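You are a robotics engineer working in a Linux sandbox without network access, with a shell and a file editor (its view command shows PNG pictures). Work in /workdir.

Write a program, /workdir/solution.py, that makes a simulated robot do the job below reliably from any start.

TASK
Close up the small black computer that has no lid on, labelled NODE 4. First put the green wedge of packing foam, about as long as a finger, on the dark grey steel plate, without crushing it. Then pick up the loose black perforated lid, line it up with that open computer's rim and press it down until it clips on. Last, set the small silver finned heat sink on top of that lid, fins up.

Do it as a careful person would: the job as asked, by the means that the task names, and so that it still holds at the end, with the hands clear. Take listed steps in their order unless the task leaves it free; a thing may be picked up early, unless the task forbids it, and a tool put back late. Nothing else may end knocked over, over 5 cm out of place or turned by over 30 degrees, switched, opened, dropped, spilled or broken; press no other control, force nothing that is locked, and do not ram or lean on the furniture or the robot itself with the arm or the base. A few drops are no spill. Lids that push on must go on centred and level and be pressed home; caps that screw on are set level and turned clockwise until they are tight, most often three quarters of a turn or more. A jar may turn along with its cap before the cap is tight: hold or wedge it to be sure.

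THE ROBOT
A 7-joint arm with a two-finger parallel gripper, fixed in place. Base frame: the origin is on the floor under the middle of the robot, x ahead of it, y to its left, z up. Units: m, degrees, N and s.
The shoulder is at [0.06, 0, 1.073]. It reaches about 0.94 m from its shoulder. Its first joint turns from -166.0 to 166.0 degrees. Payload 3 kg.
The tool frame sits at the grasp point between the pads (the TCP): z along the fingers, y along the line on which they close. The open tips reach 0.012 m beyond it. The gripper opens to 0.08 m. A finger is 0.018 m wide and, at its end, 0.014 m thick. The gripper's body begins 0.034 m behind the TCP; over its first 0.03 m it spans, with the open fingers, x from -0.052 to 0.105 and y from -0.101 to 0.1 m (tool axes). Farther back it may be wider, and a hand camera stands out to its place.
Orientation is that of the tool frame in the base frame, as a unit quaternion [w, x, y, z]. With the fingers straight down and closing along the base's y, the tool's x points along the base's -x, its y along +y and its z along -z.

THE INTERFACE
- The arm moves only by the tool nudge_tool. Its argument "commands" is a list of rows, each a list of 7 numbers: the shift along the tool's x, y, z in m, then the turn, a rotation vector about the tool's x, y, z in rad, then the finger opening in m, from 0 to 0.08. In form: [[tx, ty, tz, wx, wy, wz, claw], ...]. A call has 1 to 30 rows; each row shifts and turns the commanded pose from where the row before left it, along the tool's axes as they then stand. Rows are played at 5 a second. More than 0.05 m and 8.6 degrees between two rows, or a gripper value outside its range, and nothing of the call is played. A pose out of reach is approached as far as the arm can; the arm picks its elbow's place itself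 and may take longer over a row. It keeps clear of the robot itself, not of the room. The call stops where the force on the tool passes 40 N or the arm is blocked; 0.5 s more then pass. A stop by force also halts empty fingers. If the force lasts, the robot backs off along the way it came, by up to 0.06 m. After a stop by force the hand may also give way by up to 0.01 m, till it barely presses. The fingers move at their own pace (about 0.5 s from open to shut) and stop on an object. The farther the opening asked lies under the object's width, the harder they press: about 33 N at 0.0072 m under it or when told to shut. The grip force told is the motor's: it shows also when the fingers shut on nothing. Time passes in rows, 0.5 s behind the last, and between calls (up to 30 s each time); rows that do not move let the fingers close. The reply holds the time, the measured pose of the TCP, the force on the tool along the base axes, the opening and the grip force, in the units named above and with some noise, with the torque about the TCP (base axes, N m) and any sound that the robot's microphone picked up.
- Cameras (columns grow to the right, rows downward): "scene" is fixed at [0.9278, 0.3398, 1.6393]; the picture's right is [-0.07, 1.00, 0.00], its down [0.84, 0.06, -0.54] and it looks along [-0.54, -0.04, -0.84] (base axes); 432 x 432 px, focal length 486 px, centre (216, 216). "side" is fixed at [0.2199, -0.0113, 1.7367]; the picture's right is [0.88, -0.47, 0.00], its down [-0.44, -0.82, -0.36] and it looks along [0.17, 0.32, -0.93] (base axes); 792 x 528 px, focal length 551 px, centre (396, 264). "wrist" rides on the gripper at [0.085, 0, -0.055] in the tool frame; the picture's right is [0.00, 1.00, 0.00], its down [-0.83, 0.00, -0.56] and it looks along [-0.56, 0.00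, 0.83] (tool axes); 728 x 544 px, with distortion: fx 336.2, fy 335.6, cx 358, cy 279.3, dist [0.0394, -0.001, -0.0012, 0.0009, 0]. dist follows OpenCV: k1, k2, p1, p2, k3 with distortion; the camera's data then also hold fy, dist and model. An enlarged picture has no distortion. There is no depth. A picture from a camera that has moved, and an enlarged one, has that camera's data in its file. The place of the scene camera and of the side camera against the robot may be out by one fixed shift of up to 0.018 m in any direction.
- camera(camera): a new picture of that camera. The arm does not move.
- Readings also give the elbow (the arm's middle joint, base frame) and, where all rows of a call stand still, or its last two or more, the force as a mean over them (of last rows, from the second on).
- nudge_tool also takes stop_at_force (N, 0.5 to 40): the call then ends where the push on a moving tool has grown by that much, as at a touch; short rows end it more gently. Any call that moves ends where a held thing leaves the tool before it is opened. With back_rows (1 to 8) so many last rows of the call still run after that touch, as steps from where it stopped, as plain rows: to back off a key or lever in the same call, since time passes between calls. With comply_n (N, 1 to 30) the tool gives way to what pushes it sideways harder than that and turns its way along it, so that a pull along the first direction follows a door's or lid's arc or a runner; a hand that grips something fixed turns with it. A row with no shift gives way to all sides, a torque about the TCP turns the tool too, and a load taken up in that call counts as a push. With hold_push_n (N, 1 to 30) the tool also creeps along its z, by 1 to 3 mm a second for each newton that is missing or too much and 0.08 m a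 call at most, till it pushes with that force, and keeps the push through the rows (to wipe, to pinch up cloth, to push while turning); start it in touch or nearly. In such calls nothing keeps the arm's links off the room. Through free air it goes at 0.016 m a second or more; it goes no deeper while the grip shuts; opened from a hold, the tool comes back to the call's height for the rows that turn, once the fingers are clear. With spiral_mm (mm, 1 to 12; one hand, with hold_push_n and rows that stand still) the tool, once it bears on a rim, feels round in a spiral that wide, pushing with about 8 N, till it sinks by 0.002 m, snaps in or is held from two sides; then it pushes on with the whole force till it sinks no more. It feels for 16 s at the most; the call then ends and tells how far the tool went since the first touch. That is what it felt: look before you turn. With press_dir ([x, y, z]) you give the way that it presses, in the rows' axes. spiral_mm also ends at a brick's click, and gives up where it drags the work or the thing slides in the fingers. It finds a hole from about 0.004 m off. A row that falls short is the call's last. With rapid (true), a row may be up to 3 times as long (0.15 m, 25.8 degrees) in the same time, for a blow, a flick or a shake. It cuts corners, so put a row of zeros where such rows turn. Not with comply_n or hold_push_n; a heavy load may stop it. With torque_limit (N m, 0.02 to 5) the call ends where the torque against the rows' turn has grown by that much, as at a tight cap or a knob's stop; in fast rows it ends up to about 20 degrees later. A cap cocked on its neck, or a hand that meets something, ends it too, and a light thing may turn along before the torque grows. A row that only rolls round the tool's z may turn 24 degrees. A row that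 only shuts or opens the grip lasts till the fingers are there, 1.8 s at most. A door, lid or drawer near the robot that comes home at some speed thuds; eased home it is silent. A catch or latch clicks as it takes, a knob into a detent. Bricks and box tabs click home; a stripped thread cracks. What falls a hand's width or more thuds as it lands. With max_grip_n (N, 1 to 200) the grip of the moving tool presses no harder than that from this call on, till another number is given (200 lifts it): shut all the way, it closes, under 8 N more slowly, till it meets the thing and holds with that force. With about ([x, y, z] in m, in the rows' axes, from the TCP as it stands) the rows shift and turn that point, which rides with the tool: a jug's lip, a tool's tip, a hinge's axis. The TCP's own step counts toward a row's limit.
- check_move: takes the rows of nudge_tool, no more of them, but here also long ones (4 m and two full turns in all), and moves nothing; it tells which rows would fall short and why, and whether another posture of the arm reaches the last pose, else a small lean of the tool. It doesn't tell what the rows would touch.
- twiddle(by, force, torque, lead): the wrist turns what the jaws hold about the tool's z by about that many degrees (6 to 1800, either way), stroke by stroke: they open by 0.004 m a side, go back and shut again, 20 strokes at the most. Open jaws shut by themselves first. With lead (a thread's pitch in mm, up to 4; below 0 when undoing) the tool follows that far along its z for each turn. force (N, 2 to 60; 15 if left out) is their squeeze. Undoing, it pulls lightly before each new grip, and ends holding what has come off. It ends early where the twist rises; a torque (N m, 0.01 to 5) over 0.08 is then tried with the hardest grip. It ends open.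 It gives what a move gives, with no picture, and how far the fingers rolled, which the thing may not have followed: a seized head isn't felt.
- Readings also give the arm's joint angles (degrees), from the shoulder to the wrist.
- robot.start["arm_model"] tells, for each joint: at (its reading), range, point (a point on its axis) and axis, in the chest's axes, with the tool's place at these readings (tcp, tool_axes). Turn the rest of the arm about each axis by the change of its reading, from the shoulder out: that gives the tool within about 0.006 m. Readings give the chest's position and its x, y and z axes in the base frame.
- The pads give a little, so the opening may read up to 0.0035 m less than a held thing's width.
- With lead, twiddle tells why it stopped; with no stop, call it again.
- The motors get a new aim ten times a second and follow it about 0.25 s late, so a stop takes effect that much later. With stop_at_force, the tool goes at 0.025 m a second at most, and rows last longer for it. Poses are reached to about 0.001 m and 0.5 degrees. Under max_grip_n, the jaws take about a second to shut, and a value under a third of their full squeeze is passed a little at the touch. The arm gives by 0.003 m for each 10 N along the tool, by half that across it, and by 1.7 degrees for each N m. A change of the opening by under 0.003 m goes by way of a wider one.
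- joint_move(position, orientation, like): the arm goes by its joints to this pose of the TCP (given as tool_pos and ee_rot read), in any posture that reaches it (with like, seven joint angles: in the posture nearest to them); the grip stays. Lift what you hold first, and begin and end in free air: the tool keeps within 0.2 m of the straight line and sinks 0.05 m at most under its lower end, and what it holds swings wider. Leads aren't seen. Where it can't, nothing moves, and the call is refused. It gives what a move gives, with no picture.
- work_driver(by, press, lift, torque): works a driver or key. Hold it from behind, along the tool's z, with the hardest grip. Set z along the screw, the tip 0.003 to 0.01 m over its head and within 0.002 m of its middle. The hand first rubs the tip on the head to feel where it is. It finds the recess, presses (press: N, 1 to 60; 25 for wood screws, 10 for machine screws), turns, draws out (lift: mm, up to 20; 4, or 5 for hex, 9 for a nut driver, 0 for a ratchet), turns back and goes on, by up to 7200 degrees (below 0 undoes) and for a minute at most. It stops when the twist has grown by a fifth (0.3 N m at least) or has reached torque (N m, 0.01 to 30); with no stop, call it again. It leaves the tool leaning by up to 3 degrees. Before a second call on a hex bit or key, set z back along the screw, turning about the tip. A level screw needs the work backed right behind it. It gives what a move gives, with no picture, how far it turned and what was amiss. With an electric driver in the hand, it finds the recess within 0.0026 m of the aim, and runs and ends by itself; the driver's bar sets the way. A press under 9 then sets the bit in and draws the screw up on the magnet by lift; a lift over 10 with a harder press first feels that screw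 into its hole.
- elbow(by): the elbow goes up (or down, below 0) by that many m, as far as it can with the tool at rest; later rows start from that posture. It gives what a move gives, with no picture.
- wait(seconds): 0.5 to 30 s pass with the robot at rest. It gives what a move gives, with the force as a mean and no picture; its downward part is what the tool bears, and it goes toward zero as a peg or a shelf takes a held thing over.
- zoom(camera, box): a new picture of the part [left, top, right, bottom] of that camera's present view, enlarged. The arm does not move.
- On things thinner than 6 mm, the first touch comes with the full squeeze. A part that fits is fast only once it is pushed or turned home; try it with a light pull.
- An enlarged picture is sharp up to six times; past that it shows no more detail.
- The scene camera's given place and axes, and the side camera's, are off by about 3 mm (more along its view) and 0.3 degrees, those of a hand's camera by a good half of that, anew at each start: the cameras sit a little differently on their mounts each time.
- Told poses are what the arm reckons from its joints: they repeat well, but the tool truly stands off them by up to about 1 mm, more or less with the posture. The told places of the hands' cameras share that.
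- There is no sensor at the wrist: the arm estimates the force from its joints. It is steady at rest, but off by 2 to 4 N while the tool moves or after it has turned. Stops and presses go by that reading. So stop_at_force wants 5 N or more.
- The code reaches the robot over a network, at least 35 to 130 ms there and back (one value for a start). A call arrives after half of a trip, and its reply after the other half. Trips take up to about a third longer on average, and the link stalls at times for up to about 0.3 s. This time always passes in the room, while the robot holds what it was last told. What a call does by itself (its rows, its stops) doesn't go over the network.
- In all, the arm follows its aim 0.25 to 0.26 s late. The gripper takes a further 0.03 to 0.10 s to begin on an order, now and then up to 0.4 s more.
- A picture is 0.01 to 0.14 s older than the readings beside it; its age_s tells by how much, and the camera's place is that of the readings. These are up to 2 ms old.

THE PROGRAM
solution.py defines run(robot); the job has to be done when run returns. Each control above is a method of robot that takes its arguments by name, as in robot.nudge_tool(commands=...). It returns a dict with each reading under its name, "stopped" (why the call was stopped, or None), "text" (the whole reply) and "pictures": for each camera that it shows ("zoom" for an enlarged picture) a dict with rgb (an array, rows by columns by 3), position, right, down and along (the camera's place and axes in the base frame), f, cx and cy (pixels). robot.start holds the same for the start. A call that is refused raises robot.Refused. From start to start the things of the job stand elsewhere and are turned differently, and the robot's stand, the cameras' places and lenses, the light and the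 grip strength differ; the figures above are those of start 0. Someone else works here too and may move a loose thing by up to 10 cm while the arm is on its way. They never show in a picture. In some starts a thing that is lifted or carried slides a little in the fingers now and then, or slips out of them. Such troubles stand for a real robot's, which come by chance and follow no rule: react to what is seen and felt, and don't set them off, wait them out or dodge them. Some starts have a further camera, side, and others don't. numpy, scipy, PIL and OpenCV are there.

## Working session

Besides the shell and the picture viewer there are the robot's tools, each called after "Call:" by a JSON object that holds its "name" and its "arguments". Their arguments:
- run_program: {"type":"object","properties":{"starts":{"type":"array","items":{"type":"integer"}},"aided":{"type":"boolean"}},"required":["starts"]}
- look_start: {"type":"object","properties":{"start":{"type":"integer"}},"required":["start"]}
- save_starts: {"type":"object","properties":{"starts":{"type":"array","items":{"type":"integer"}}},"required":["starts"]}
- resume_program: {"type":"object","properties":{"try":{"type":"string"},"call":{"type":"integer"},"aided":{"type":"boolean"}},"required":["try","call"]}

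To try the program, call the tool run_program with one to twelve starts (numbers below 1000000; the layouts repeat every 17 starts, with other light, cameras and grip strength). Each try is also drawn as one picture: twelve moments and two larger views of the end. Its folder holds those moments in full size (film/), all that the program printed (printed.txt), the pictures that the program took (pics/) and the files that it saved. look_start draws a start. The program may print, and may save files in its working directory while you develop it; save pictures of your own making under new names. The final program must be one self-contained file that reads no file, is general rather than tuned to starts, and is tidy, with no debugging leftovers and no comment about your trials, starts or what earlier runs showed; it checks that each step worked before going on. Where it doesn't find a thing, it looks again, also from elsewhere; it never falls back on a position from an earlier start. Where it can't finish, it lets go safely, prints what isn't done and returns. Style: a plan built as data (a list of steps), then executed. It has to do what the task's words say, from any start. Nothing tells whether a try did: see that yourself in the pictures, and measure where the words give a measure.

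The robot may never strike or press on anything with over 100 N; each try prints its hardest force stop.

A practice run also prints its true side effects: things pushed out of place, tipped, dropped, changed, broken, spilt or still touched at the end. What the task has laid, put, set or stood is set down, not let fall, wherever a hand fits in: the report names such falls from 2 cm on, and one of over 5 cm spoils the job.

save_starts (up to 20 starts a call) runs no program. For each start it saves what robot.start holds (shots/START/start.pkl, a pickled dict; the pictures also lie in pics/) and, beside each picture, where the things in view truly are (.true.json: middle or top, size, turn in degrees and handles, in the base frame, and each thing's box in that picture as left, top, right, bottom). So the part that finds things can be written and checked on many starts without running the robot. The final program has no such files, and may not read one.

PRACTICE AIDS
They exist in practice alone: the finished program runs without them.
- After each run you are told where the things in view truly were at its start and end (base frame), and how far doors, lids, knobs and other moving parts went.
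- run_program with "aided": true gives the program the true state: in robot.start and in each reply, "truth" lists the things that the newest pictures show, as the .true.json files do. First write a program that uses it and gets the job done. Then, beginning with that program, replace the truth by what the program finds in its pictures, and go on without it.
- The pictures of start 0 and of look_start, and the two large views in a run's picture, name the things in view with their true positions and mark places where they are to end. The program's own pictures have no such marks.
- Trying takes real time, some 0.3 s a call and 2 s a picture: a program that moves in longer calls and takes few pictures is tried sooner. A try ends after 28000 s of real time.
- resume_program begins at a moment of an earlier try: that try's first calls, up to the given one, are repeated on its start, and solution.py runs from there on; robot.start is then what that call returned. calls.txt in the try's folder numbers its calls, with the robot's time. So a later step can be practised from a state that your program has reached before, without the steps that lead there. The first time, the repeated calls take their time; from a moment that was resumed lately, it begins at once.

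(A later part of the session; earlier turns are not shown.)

Call:
{"name": "run_program", "arguments": {"starts": [101,102,103,104,105,106,107,108,109,110]}}

```text
start 101: the program ran to its end; ended at 125 s after 86 calls; force stops 0; side effects: none; picture: runs/034_start101/film.png
truly, at the start (base frame, m): foam wedge middle [0.535, 0.591, 0.835], turned -46.0 degrees; steel plate middle [0.542, 0.123, 0.782], turned 42.0 degrees; studded computer middle [0.55, 0.596, 0.817], turned 132.0 degrees; heat sink middle [0.173, 0.393, 0.785], turned -114.0 degrees; black computer lid middle [0.375, 0.375, 0.782], turned -45.0 degrees
truly, at the end (base frame, m): foam wedge middle [0.55, 0.123, 0.794], turned -170.0 degrees; steel plate middle [0.542, 0.123, 0.782], turned 42.0 degrees; studded computer middle [0.55, 0.596, 0.817], turned 133.0 degrees; heat sink middle [0.55, 0.595, 0.838], turned -138.0 degrees; black computer lid middle [0.55, 0.596, 0.831], turned -48.0 degrees; router power plug middle [0.469, 0.624, 0.813], turned -47.0 degrees; node 4 power button middle [0.568, 0.548, 0.82], slid to -0.0 (shut 0.0, open 0.001); memory card middle [0.578, 0.565, 0.809], turned -137.0 degrees; router reset button middle [0.51, 0.647, 0.819], slid to -0.0 (shut 0.0, open 0.001); mini router middle [0.484, 0.663, 0.817], turned -47.0 degrees; node 3 power button middle [0.447, 0.684, 0.82], slid to -0.0 (shut 0.0, open 0.001); adapter lead plug middle [0.604, 0.599, 0.813], turned 133.0 degrees; black computer lid middle [0.428, 0.732, 0.831], turned 133.0 degrees; studded computer middle [0.428, 0.732, 0.817], turned 133.0 degrees; adapter lead plug middle [0.567, 0.69, 0.813], turned -47.0 degrees; adapter lead plug middle [0.483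, 0.736, 0.813], turned 133.0 degrees
truly, parts that move: node 3 power button slides from 0 (shut) to 1 (open) mm: -0 at the start, -0 to -0 on the way, -0 at the end; node 2 cooling fan turns from 0 (shut) to 360 (open) degrees: -0 at the start, -0 to -0 on the way, -0 at the end; node 4 power button slides from 0 (shut) to 1 (open) mm: -0 at the start, -0 to -0 on the way, -0 at the end; router reset button slides from 0 (shut) to 1 (open) mm: -0 at the start, -0 to -0 on the way, -0 at the end
Done: the wedge is on the plate, the lid is clipped on and the heat sink stands on it.

start 102: the program ran to its end; ended at 126 s after 105 calls; force stops 0; side effects: none; picture: runs/034_start102/film.png
truly, at the start (base frame, m): foam wedge middle [0.696, 0.34, 0.835], turned -91.0 degrees; steel plate middle [0.358, 0.086, 0.782], turned 51.0 degrees; studded computer middle [0.71, 0.333, 0.817], turned 87.0 degrees; heat sink middle [0.399, 0.565, 0.785], turned -2.0 degrees; black computer lid middle [0.43, 0.3, 0.782], turned -90.0 degrees; node 4 power button middle [0.689, 0.286, 0.82], slid to -0.0 (shut 0.0, open 0.001); torn card scrap middle [0.758, 0.096, 0.783], its own corners [[0.752, 0.134, 0.783], [0.721, 0.09, 0.791], [0.769, 0.061, 0.786], [0.798, 0.104, 0.784]], 100% lying open
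truly, at the end (base frame, m): foam wedge middle [0.367, 0.086, 0.794], turned -162.0 degrees; steel plate middle [0.358, 0.086, 0.782], turned 51.0 degrees; studded computer middle [0.71, 0.332, 0.817], turned 88.0 degrees; heat sink middle [0.71, 0.334, 0.838], turned -1.0 degrees; black computer lid middle [0.71, 0.332, 0.831], turned -91.0 degrees; foam crumb middle [0.523, 0.229, 0.781], turned -127.0 degrees; router power plug middle [0.672, 0.41, 0.813], turned -92.0 degrees; node 4 power button middle [0.689, 0.286, 0.82], slid to -0.0 (shut 0.0, open 0.001); memory card middle [0.708, 0.29, 0.809], turned 178.0 degrees; router reset button middle [0.718, 0.397, 0.819], slid to -0.0 (shut 0.0, open 0.001); mini router middle [0.711, 0.427, 0.817], turned -92.0 degrees; node 3 power button middle [0.7, 0.468, 0.82], slid to -0.0 (shut 0.0, open 0.001); adapter lead plug middle [0.751, 0.296, 0.813], turned 88.0 degrees; black computer lid middle [0.72, 0.515, 0.831], turned 88.0 degrees; studded computer middle [0.72, 0.515, 0.817], turned 88.0 degrees; adapter lead plug middle [0.789, 0.387, 0.813], turned -92.0 degrees
truly, parts that move: node 4 power button slides from 0 (shut) to 1 (open) mm: -0 at the start, -0 to -0 on the way, -0 at the end; router reset button slides from 0 (shut) to 1 (open) mm: -0 at the start, -0 to -0 on the way, -0 at the end; node 3 power button slides from 0 (shut) to 1 (open) mm: -0 at the start, -0 to -0 on the way, -0 at the end; node 2 cooling fan turns from 0 (shut) to 360 (open) degrees: -0 at the start, -0 to -0 on the way, -0 at the end
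Done: the wedge is on the plate, the lid is clipped on and the heat sink stands on it.

start 103: the program ran to its end; ended at 175 s after 136 calls; force stops 0; side effects: none; picture: runs/034_start103/film.png
truly, at the start (base frame, m): foam wedge middle [0.696, 0.34, 0.835], turned -91.0 degrees; steel plate middle [0.384, 0.023, 0.782], turned -176.0 degrees; studded computer middle [0.71, 0.333, 0.817], turned 87.0 degrees; heat sink middle [0.543, 0.328, 0.785], turned 106.0 degrees; black computer lid middle [0.43, 0.3, 0.782], turned -90.0 degrees; node 4 power button middle [0.689, 0.286, 0.82], slid to -0.0 (shut 0.0, open 0.001); torn card scrap middle [0.758, 0.096, 0.783], its own corners [[0.752, 0.134, 0.783], [0.721, 0.09, 0.791], [0.769, 0.061, 0.786], [0.798, 0.104, 0.784]], 100% lying open; router power plug middle [0.672, 0.41, 0.813], turned -92.0 degrees; adapter lead plug middle [0.751, 0.296, 0.813], turned 87.0 degrees
truly, at the end (base frame, m): foam wedge middle [0.389, 0.018, 0.794], turned 151.0 degrees; steel plate middle [0.384, 0.023, 0.782], turned -177.0 degrees; studded computer middle [0.714, 0.333, 0.817], turned 88.0 degrees; heat sink middle [0.715, 0.328, 0.838], turned 178.0 degrees; black computer lid middle [0.714, 0.333, 0.83], turned -92.0 degrees; router power plug middle [0.673, 0.41, 0.813], turned -92.0 degrees; node 4 power button middle [0.693, 0.285, 0.82], slid to -0.0 (shut 0.0, open 0.001); router reset button middle [0.719, 0.397, 0.819], slid to -0.0 (shut 0.0, open 0.001); memory card middle [0.713, 0.29, 0.809], turned 178.0 degrees; mini router middle [0.712, 0.427, 0.817], turned -92.0 degrees; node 3 power button middle [0.701, 0.468, 0.82], slid to -0.0 (shut 0.0, open 0.001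); adapter lead plug middle [0.755, 0.297, 0.813], turned 88.0 degrees; black computer lid middle [0.721, 0.515, 0.831], turned 88.0 degrees; studded computer middle [0.721, 0.515, 0.817], turned 88.0 degrees; adapter lead plug middle [0.789, 0.387, 0.813], turned -92.0 degrees; adapter lead plug middle [0.762, 0.48, 0.813], turned 88.0 degrees
truly, parts that move: node 4 power button slides from 0 (shut) to 1 (open) mm: -0 at the start, -0 to -0 on the way, -0 at the end; node 3 power button slides from 0 (shut) to 1 (open) mm: -0 at the start, -0 to -0 on the way, -0 at the end; node 2 cooling fan turns from 0 (shut) to 360 (open) degrees: -0 at the start, -0 to -0 on the way, -0 at the end; router reset button slides from 0 (shut) to 1 (open) mm: -0 at the start, -0 to -0 on the way, -0 at the end
Setback while trying to clip the lid onto the open computer: the lid did not snap in
Setback while trying to clip the lid onto the open computer: the lid did not snap in
Setback while trying to clip the lid onto the open computer: the lid did not snap in
Setback while trying to clip the lid onto the open computer: the lid did not snap in
Done: the wedge is on the plate, the lid is clipped on and the heat sink stands on it.

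start 104: the program ran to its end; ended at 122 s after 81 calls; force stops 0; side effects: none; picture: runs/034_start104/film.png
truly, at the start (base frame, m): foam wedge middle [0.746, 0.34, 0.835], turned -91.0 degrees; steel plate middle [0.359, -0.049, 0.782], turned -48.0 degrees; studded computer middle [0.76, 0.333, 0.817], turned 87.0 degrees; heat sink middle [0.5, 0.204, 0.785], turned 157.0 degrees; black computer lid middle [0.48, 0.3, 0.782], turned -90.0 degrees; router power plug middle [0.722, 0.409, 0.813], turned -92.0 degrees; mini router middle [0.761, 0.427, 0.817], turned -92.0 degrees; thin foam sliver middle [0.62, 0.685, 0.781], turned -90.0 degrees; black computer lid middle [0.77, 0.515, 0.831], turned 88.0 degrees
truly, at the end (base frame, m): foam wedge middle [0.359, -0.058, 0.794], turned 99.0 degrees; steel plate middle [0.359, -0.049, 0.782], turned -48.0 degrees; studded computer middle [0.761, 0.333, 0.817], turned 87.0 degrees; heat sink middle [0.761, 0.333, 0.838], turned 178.0 degrees; black computer lid middle [0.761, 0.333, 0.831], turned -93.0 degrees; router power plug middle [0.722, 0.41, 0.813], turned -92.0 degrees; node 4 power button middle [0.74, 0.286, 0.82], slid to -0.0 (shut 0.0, open 0.001); memory card middle [0.759, 0.291, 0.809], turned 177.0 degrees; router reset button middle [0.768, 0.397, 0.819], slid to -0.0 (shut 0.0, open 0.001); mini router middle [0.761, 0.427, 0.817], turned -92.0 degrees; node 3 power button middle [0.75, 0.468, 0.82], slid to -0.0 (shut 0.0, open 0.001); adapter lead plug middle [0.802, 0.297, 0.813], turned 87.0 degrees; black computer lid middle [0.77, 0.515, 0.831], turned 88.0 degrees; studded computer middle [0.77, 0.515, 0.817], turned 88.0 degrees; adapter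 lead plug middle [0.839, 0.386, 0.813], turned -92.0 degrees; adapter lead plug middle [0.812, 0.479, 0.813], turned 88.0 degrees
truly, parts that move: node 4 power button slides from 0 (shut) to 1 (open) mm: -0 at the start, -0 to -0 on the way, -0 at the end; node 2 cooling fan turns from 0 (shut) to 360 (open) degrees: -0 at the start, -0 to -0 on the way, -0 at the end; router reset button slides from 0 (shut) to 1 (open) mm: -0 at the start, -0 to -0 on the way, -0 at the end; node 3 power button slides from 0 (shut) to 1 (open) mm: -0 at the start, -0 to -0 on the way, -0 at the end
Done: the wedge is on the plate, the lid is clipped on and the heat sink stands on it.

start 105: the program ran to its end; ended at 127 s after 105 calls; force stops 0; side effects: none; picture: runs/034_start105/film.png
truly, at the start (base frame, m): foam wedge middle [0.746, 0.34, 0.835], turned -91.0 degrees; steel plate middle [0.668, -0.116, 0.782], turned -106.0 degrees; studded computer middle [0.76, 0.333, 0.817], turned 87.0 degrees; heat sink middle [0.544, 0.454, 0.785], turned -164.0 degrees; black computer lid middle [0.48, 0.3, 0.782], turned -90.0 degrees; node 4 power button middle [0.739, 0.286, 0.82], slid to -0.0 (shut 0.0, open 0.001); router power plug middle [0.722, 0.409, 0.813], turned -92.0 degrees; adapter lead plug middle [0.801, 0.296, 0.813], turned 87.0 degrees; torn card scrap middle [0.808, 0.096, 0.783], its own corners [[0.802, 0.134, 0.783], [0.771, 0.09, 0.791], [0.819, 0.061, 0.786], [0.848, 0.104, 0.784]], 100% lying open; dark foam shaving middle [0.841, 0.171, 0.781], turned -90.0 degrees; mini router middle [0.761, 0.427, 0.817], turned -92.0 degrees; node 3 power button middle [0.75, 0.468, 0.82], slid to -0.0 (shut 0.0, open 0.001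); adapter lead plug middle [0.839, 0.386, 0.813], turned -92.0 degrees; adapter lead middle [0.882, 0.105, 0.793]
truly, at the end (base frame, m): foam wedge middle [0.677, -0.114, 0.794], turned -140.0 degrees; steel plate middle [0.668, -0.116, 0.782], turned -106.0 degrees; studded computer middle [0.76, 0.334, 0.817], turned 87.0 degrees; heat sink middle [0.761, 0.333, 0.838], turned 177.0 degrees; black computer lid middle [0.76, 0.334, 0.831], turned -92.0 degrees; router power plug middle [0.723, 0.41, 0.813], turned -92.0 degrees; node 4 power button middle [0.739, 0.287, 0.82], slid to -0.0 (shut 0.0, open 0.001); memory card middle [0.758, 0.292, 0.809], turned 177.0 degrees; router reset button middle [0.768, 0.397, 0.819], slid to -0.0 (shut 0.0, open 0.001); mini router middle [0.761, 0.427, 0.817], turned -92.0 degrees; node 3 power button middle [0.75, 0.468, 0.82], slid to -0.0 (shut 0.0, open 0.001); adapter lead plug middle [0.801, 0.297, 0.813], turned 87.0 degrees; black computer lid middle [0.771, 0.515, 0.831], turned 88.0 degrees; studded computer middle [0.771, 0.515, 0.817], turned 88.0 degrees; adapter lead plug middle [0.839, 0.386, 0.813], turned -92.0 degrees; adapter lead plug middle [0.812, 0.479, 0.813], turned 88.0 degrees
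truly, parts that move: node 4 power button slides from 0 (shut) to 1 (open) mm: -0 at the start, -0 to -0 on the way, -0 at the end; node 3 power button slides from 0 (shut) to 1 (open) mm: -0 at the start, -0 to -0 on the way, -0 at the end; node 2 cooling fan turns from 0 (shut) to 360 (open) degrees: -0 at the start, -0 to -0 on the way, -0 at the end; router reset button slides from 0 (shut) to 1 (open) mm: -0 at the start, -0 to -0 on the way, -0 at the end; test key slides from 0 (shut) to 2 (open) mm: -0 at the start, -0 to -0 on the way, -0 at the end
Done: the wedge is on the plate, the lid is clipped on and the heat sink stands on it.

start 106: the program ran to its end; ended at 137 s after 87 calls; force stops 0; side effects: none; picture: runs/034_start106/film.png
truly, at the start (base frame, m): foam wedge middle [0.535, 0.591, 0.835], turned -46.0 degrees; steel plate middle [0.684, 0.171, 0.782], turned -30.0 degrees; studded computer middle [0.55, 0.596, 0.817], turned 132.0 degrees; heat sink middle [0.255, 0.701, 0.785], turned 111.0 degrees; black computer lid middle [0.375, 0.375, 0.782], turned -45.0 degrees; router power plug middle [0.468, 0.624, 0.813], turned -47.0 degrees; router reset button middle [0.51, 0.647, 0.819], slid to -0.0 (shut 0.0, open 0.001); adapter lead plug middle [0.604, 0.599, 0.813], turned 132.0 degrees; mini router middle [0.484, 0.663, 0.817], turned -47.0 degrees; adapter lead plug middle [0.567, 0.689, 0.813], turned -47.0 degrees; black computer lid middle [0.428, 0.732, 0.831], turned 133.0 degrees; torn card scrap middle [0.751, 0.462, 0.783], its own corners [[0.72, 0.485, 0.783], [0.729, 0.432, 0.791], [0.784, 0.445, 0.786], [0.774, 0.496, 0.784]], 100% lying open; dark foam shaving middle [0.722, 0.539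, 0.781], turned -45.0 degrees; studded computer middle [0.428, 0.732, 0.817], turned 133.0 degrees; adapter lead plug middle [0.482, 0.736, 0.813], turned 133.0 degrees; clear computer lid middle [0.614, 0.703, 0.828], turned -47.0 degrees
truly, at the end (base frame, m): foam wedge middle [0.682, 0.178, 0.794], turned -63.0 degrees; steel plate middle [0.684, 0.171, 0.782], turned -30.0 degrees; studded computer middle [0.55, 0.596, 0.817], turned 132.0 degrees; heat sink middle [0.551, 0.594, 0.838], turned -137.0 degrees; black computer lid middle [0.55, 0.596, 0.831], turned -48.0 degrees; router power plug middle [0.469, 0.624, 0.813], turned -47.0 degrees; node 4 power button middle [0.568, 0.548, 0.82], slid to -0.0 (shut 0.0, open 0.001); memory card middle [0.578, 0.565, 0.809], turned -138.0 degrees; router reset button middle [0.51, 0.647, 0.819], slid to -0.0 (shut 0.0, open 0.001); mini router middle [0.484, 0.663, 0.817], turned -47.0 degrees; node 3 power button middle [0.447, 0.684, 0.82], slid to -0.0 (shut 0.0, open 0.001); adapter lead plug middle [0.605, 0.599, 0.813], turned 132.0 degrees; black computer lid middle [0.428, 0.732, 0.831], turned 133.0 degrees; studded computer middle [0.428, 0.732, 0.817], turned 133.0 degrees; adapter lead plug middle [0.567, 0.69, 0.813], turned -47.0 degrees; adapter lead plug middle [0.483, 0.736, 0.813], turned 133.0 degrees
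truly, parts that move: router reset button slides from 0 (shut) to 1 (open) mm: -0 at the start, -0 to -0 on the way, -0 at the end; node 3 power button slides from 0 (shut) to 1 (open) mm: -0 at the start, -0 to -0 on the way, -0 at the end; node 2 cooling fan turns from 0 (shut) to 360 (open) degrees: -0 at the start, -0 to -0 on the way, -0 at the end; node 4 power button slides from 0 (shut) to 1 (open) mm: -0 at the start, -0 to -0 on the way, -0 at the end
Setback while trying to measure the bench: the wrist camera does not make out the finger pads
Done: the wedge is on the plate, the lid is clipped on and the heat sink stands on it.

start 107: the program ran to its end; ended at 173 s after 114 calls; force stops 1, the hardest at 47 N; side effects: none; picture: runs/034_start107/film.png
truly, at the start (base frame, m): foam wedge middle [0.796, 0.14, 0.835], turned -91.0 degrees; steel plate middle [0.528, -0.33, 0.782], turned 46.0 degrees; studded computer middle [0.81, 0.133, 0.817], turned 87.0 degrees; heat sink middle [0.436, 0.379, 0.785], turned -73.0 degrees; black computer lid middle [0.53, 0.1, 0.782], turned -90.0 degrees; thin foam sliver middle [0.67, 0.485, 0.781], turned -90.0 degrees
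truly, at the end (base frame, m): foam wedge middle [0.531, -0.339, 0.794], turned -168.0 degrees; steel plate middle [0.528, -0.33, 0.782], turned 46.0 degrees; studded computer middle [0.81, 0.133, 0.817], turned 88.0 degrees; heat sink middle [0.809, 0.132, 0.838], turned -2.0 degrees; black computer lid middle [0.81, 0.133, 0.831], turned -92.0 degrees; router power plug middle [0.773, 0.209, 0.813], turned -92.0 degrees; node 4 power button middle [0.789, 0.086, 0.82], slid to -0.0 (shut 0.0, open 0.001); memory card middle [0.808, 0.091, 0.809], turned 178.0 degrees; router reset button middle [0.819, 0.197, 0.819], slid to -0.0 (shut 0.0, open 0.001); mini router middle [0.811, 0.227, 0.817], turned -92.0 degrees; node 3 power button middle [0.8, 0.268, 0.82], slid to -0.0 (shut 0.0, open 0.001); adapter lead plug middle [0.851, 0.097, 0.813], turned 88.0 degrees; black computer lid middle [0.821, 0.315, 0.831], turned 88.0 degrees; studded computer middle [0.821, 0.315, 0.817], turned 88.0 degrees; adapter lead plug middle [0.889, 0.186, 0.813], turned -92.0 degrees; adapter lead plug middle [0.862, 0.279, 0.813], turned 88.0 degrees
truly, parts that move: node 4 power button slides from 0 (shut) to 1 (open) mm: -0 at the start, -0 to -0 on the way, -0 at the end; node 3 power button slides from 0 (shut) to 1 (open) mm: -0 at the start, -0 to -0 on the way, -0 at the end; node 2 cooling fan turns from 0 (shut) to 360 (open) degrees: -0 at the start, -0 to -0 on the way, -0 at the end; router reset button slides from 0 (shut) to 1 (open) mm: -0 at the start, -0 to -0 on the way, -0 at the end
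Setback while trying to put the foam wedge on the steel plate: the fingers lost their hold on the foam wedge
Setback while trying to put the foam wedge on the steel plate: the fingers lost their hold on the foam wedge
Done: the wedge is on the plate, the lid is clipped on and the heat sink stands on it.

start 108: the program ran to its end; ended at 114 s after 79 calls; force stops 0; side effects: none; picture: runs/034_start108/film.png
truly, at the start (base frame, m): foam wedge middle [0.696, 0.34, 0.835], turned -91.0 degrees; steel plate middle [0.335, 0.125, 0.782], turned 120.0 degrees; studded computer middle [0.71, 0.333, 0.817], turned 87.0 degrees; heat sink middle [0.584, 0.537, 0.785], turned -51.0 degrees; black computer lid middle [0.43, 0.3, 0.782], turned -90.0 degrees
truly, at the end (base frame, m): foam wedge middle [0.336, 0.135, 0.794], turned -92.0 degrees; steel plate middle [0.335, 0.125, 0.782], turned 120.0 degrees; studded computer middle [0.71, 0.333, 0.817], turned 87.0 degrees; heat sink middle [0.711, 0.332, 0.838], turned -3.0 degrees; black computer lid middle [0.71, 0.333, 0.831], turned -93.0 degrees; router power plug middle [0.672, 0.41, 0.813], turned -92.0 degrees; node 4 power button middle [0.689, 0.286, 0.82], slid to -0.0 (shut 0.0, open 0.001); memory card middle [0.708, 0.291, 0.809], turned 177.0 degrees; router reset button middle [0.718, 0.397, 0.819], slid to -0.0 (shut 0.0, open 0.001); mini router middle [0.711, 0.427, 0.817], turned -92.0 degrees; node 3 power button middle [0.7, 0.468, 0.82], slid to -0.0 (shut 0.0, open 0.001); adapter lead plug middle [0.751, 0.297, 0.813], turned 87.0 degrees; black computer lid middle [0.72, 0.515, 0.831], turned 88.0 degrees; studded computer middle [0.72, 0.515, 0.817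], turned 88.0 degrees; adapter lead plug middle [0.789, 0.387, 0.813], turned -92.0 degrees; adapter lead plug middle [0.762, 0.479, 0.813], turned 88.0 degrees
truly, parts that move: node 2 cooling fan turns from 0 (shut) to 360 (open) degrees: -0 at the start, -0 to -0 on the way, -0 at the end; power strip switch turns from -11 (shut) to 11 (open) degrees: -11 at the start, -11 to -11 on the way, -11 at the end; node 4 power button slides from 0 (shut) to 1 (open) mm: -0 at the start, -0 to -0 on the way, -0 at the end; router reset button slides from 0 (shut) to 1 (open) mm: -0 at the start, -0 to -0 on the way, -0 at the end; node 3 power button slides from 0 (shut) to 1 (open) mm: -0 at the start, -0 to -0 on the way, -0 at the end; node 1 cooling fan turns from 0 (shut) to 360 (open) degrees: -0 at the start, -0 to -0 on the way, -0 at the end
Done: the wedge is on the plate, the lid is clipped on and the heat sink stands on it.

start 109: the program ran to its end; ended at 126 s after 86 calls; force stops 0; side effects: none; picture: runs/034_start109/film.png
truly, at the start (base frame, m): foam wedge middle [0.21, 0.746, 0.835], turned -1.0 degrees; steel plate middle [0.532, 0.355, 0.782], turned 153.0 degrees; studded computer middle [0.217, 0.76, 0.817], turned 177.0 degrees; heat sink middle [0.177, 0.368, 0.785], turned -17.0 degrees; black computer lid middle [0.25, 0.48, 0.782], turned 0.0 degrees; thin foam sliver middle [-0.135, 0.619, 0.781], turned 0.0 degrees; router power lead middle [-0.122, 0.735, 0.796]; black computer lid middle [0.035, 0.77, 0.831], turned 178.0 degrees; router power plug middle [0.14, 0.722, 0.813], turned -2.0 degrees; studded computer middle [0.035, 0.77, 0.817], turned 178.0 degrees; mini router middle [0.123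, 0.761, 0.817], turned -2.0 degrees
truly, at the end (base frame, m): foam wedge middle [0.53, 0.365, 0.794], turned -61.0 degrees; steel plate middle [0.532, 0.355, 0.782], turned 153.0 degrees; studded computer middle [0.217, 0.761, 0.817], turned 177.0 degrees; heat sink middle [0.221, 0.761, 0.838], turned 88.0 degrees; black computer lid middle [0.217, 0.761, 0.831], turned -3.0 degrees; router power plug middle [0.141, 0.722, 0.813], turned -2.0 degrees; node 4 power button middle [0.264, 0.739, 0.82], slid to -0.0 (shut 0.0, open 0.001); memory card middle [0.259, 0.759, 0.809], turned -93.0 degrees; router reset button middle [0.153, 0.768, 0.819], slid to -0.0 (shut 0.0, open 0.001); mini router middle [0.123, 0.761, 0.817], turned -2.0 degrees; node 3 power button middle [0.082, 0.75, 0.82], slid to -0.0 (shut 0.0, open 0.001); adapter lead plug middle [0.254, 0.801, 0.813], turned 177.0 degrees; black computer lid middle [0.035, 0.77, 0.831], turned 178.0 degrees; studded computer middle [0.035, 0.77, 0.817], turned 178.0 degrees; adapter lead plug middle [0.164, 0.839, 0.813], turned -2.0 degrees; adapter lead plug middle [0.071, 0.812, 0.813], turned 178.0 degrees
truly, parts that move: node 3 power button slides from 0 (shut) to 1 (open) mm: -0 at the start, -0 to -0 on the way, -0 at the end; node 2 cooling fan turns from 0 (shut) to 360 (open) degrees: -0 at the start, -0 to -0 on the way, -0 at the end; node 4 power button slides from 0 (shut) to 1 (open) mm: -0 at the start, -0 to -0 on the way, -0 at the end; router reset button slides from 0 (shut) to 1 (open) mm: -0 at the start, -0 to -0 on the way, -0 at the end
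Done: the wedge is on the plate, the lid is clipped on and the heat sink stands on it.

start 110: the program ran to its end; ended at 135 s after 108 calls; force stops 0; side effects: none; picture: runs/034_start110/film.png
truly, at the start (base frame, m): foam wedge middle [0.39, -0.696, 0.835], turned 179.0 degrees; steel plate middle [0.151, -0.26, 0.782], turned -87.0 degrees; studded computer middle [0.383, -0.71, 0.817], turned -3.0 degrees; heat sink middle [0.289, -0.546, 0.785], turned -177.0 degrees; black computer lid middle [0.35, -0.43, 0.782], turned 180.0 degrees
truly, at the end (base frame, m): foam wedge middle [0.146, -0.267, 0.794], turned 59.0 degrees; steel plate middle [0.151, -0.26, 0.782], turned -87.0 degrees; studded computer middle [0.382, -0.71, 0.817], turned -2.0 degrees; heat sink middle [0.381, -0.71, 0.838], turned -92.0 degrees; black computer lid middle [0.382, -0.71, 0.831], turned 177.0 degrees; foam crumb middle [0.279, -0.523, 0.781], turned 143.0 degrees; router power plug middle [0.459, -0.673, 0.813], turned 178.0 degrees; node 4 power button middle [0.335, -0.689, 0.82], slid to -0.0 (shut 0.0, open 0.001); memory card middle [0.34, -0.708, 0.809], turned 88.0 degrees; router reset button middle [0.446, -0.719, 0.819], slid to -0.0 (shut 0.0, open 0.001); mini router middle [0.477, -0.711, 0.817], turned 178.0 degrees; node 3 power button middle [0.517, -0.7, 0.82], slid to -0.0 (shut 0.0, open 0.001); adapter lead plug middle [0.346, -0.751, 0.813], turned -2.0 degrees; black computer lid middle [0.565, -0.721, 0.831], turned -2.0 degrees; studded computer middle [0.565, -0.721, 0.817], turned -2.0 degrees; adapter lead plug middle [0.436, -0.789, 0.813], turned 178.0 degrees
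truly, parts that move: node 4 power button slides from 0 (shut) to 1 (open) mm: -0 at the start, -0 to -0 on the way, -0 at the end; node 2 cooling fan turns from 0 (shut) to 360 (open) degrees: -0 at the start, -0 to -0 on the way, -0 at the end; router reset button slides from 0 (shut) to 1 (open) mm: -0 at the start, -0 to -0 on the way, -0 at the end; node 3 power button slides from 0 (shut) to 1 (open) mm: -0 at the start, -0 to -0 on the way, -0 at the end
Done: the wedge is on the plate, the lid is clipped on and the heat sink stands on it.
```

```bash
cd /workdir && ls && ls runs | tail -15 && ls runs/034_start103 && cat build.sh
```

```text
__pycache__
build.sh
dev
mont.py
pics
runs
shots
solution.py
src
start0
tab.py
029_start16
030_start16
031_start16
032_start16
033_start16
034_start101
034_start102
034_start103
034_start104
034_start105
034_start106
034_start107
034_start108
034_start109
034_start110
calls.txt
film
film.png
pics
printed.txt
solution.py
#!/bin/bash
# ./build.sh [final | extra dev files...]
cd /workdir
if [ "$1" = final ]; then cat src/a_see.py src/b_act.py > solution.py; else cat src/a_see.py src/b_act.py src/z_dev.py "$@" > solution.py; fi
[ "$1" = final ] || sed -i 's/print(f"Setback while trying to {step.what}: {setback}")/str(setback)=="-" or print("  SB", job.robot.n, setback)/' solution.py
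python3 -m py_compile solution.py && (python3 -m pyflakes solution.py 2>/dev/null; wc -l solution.py)
```

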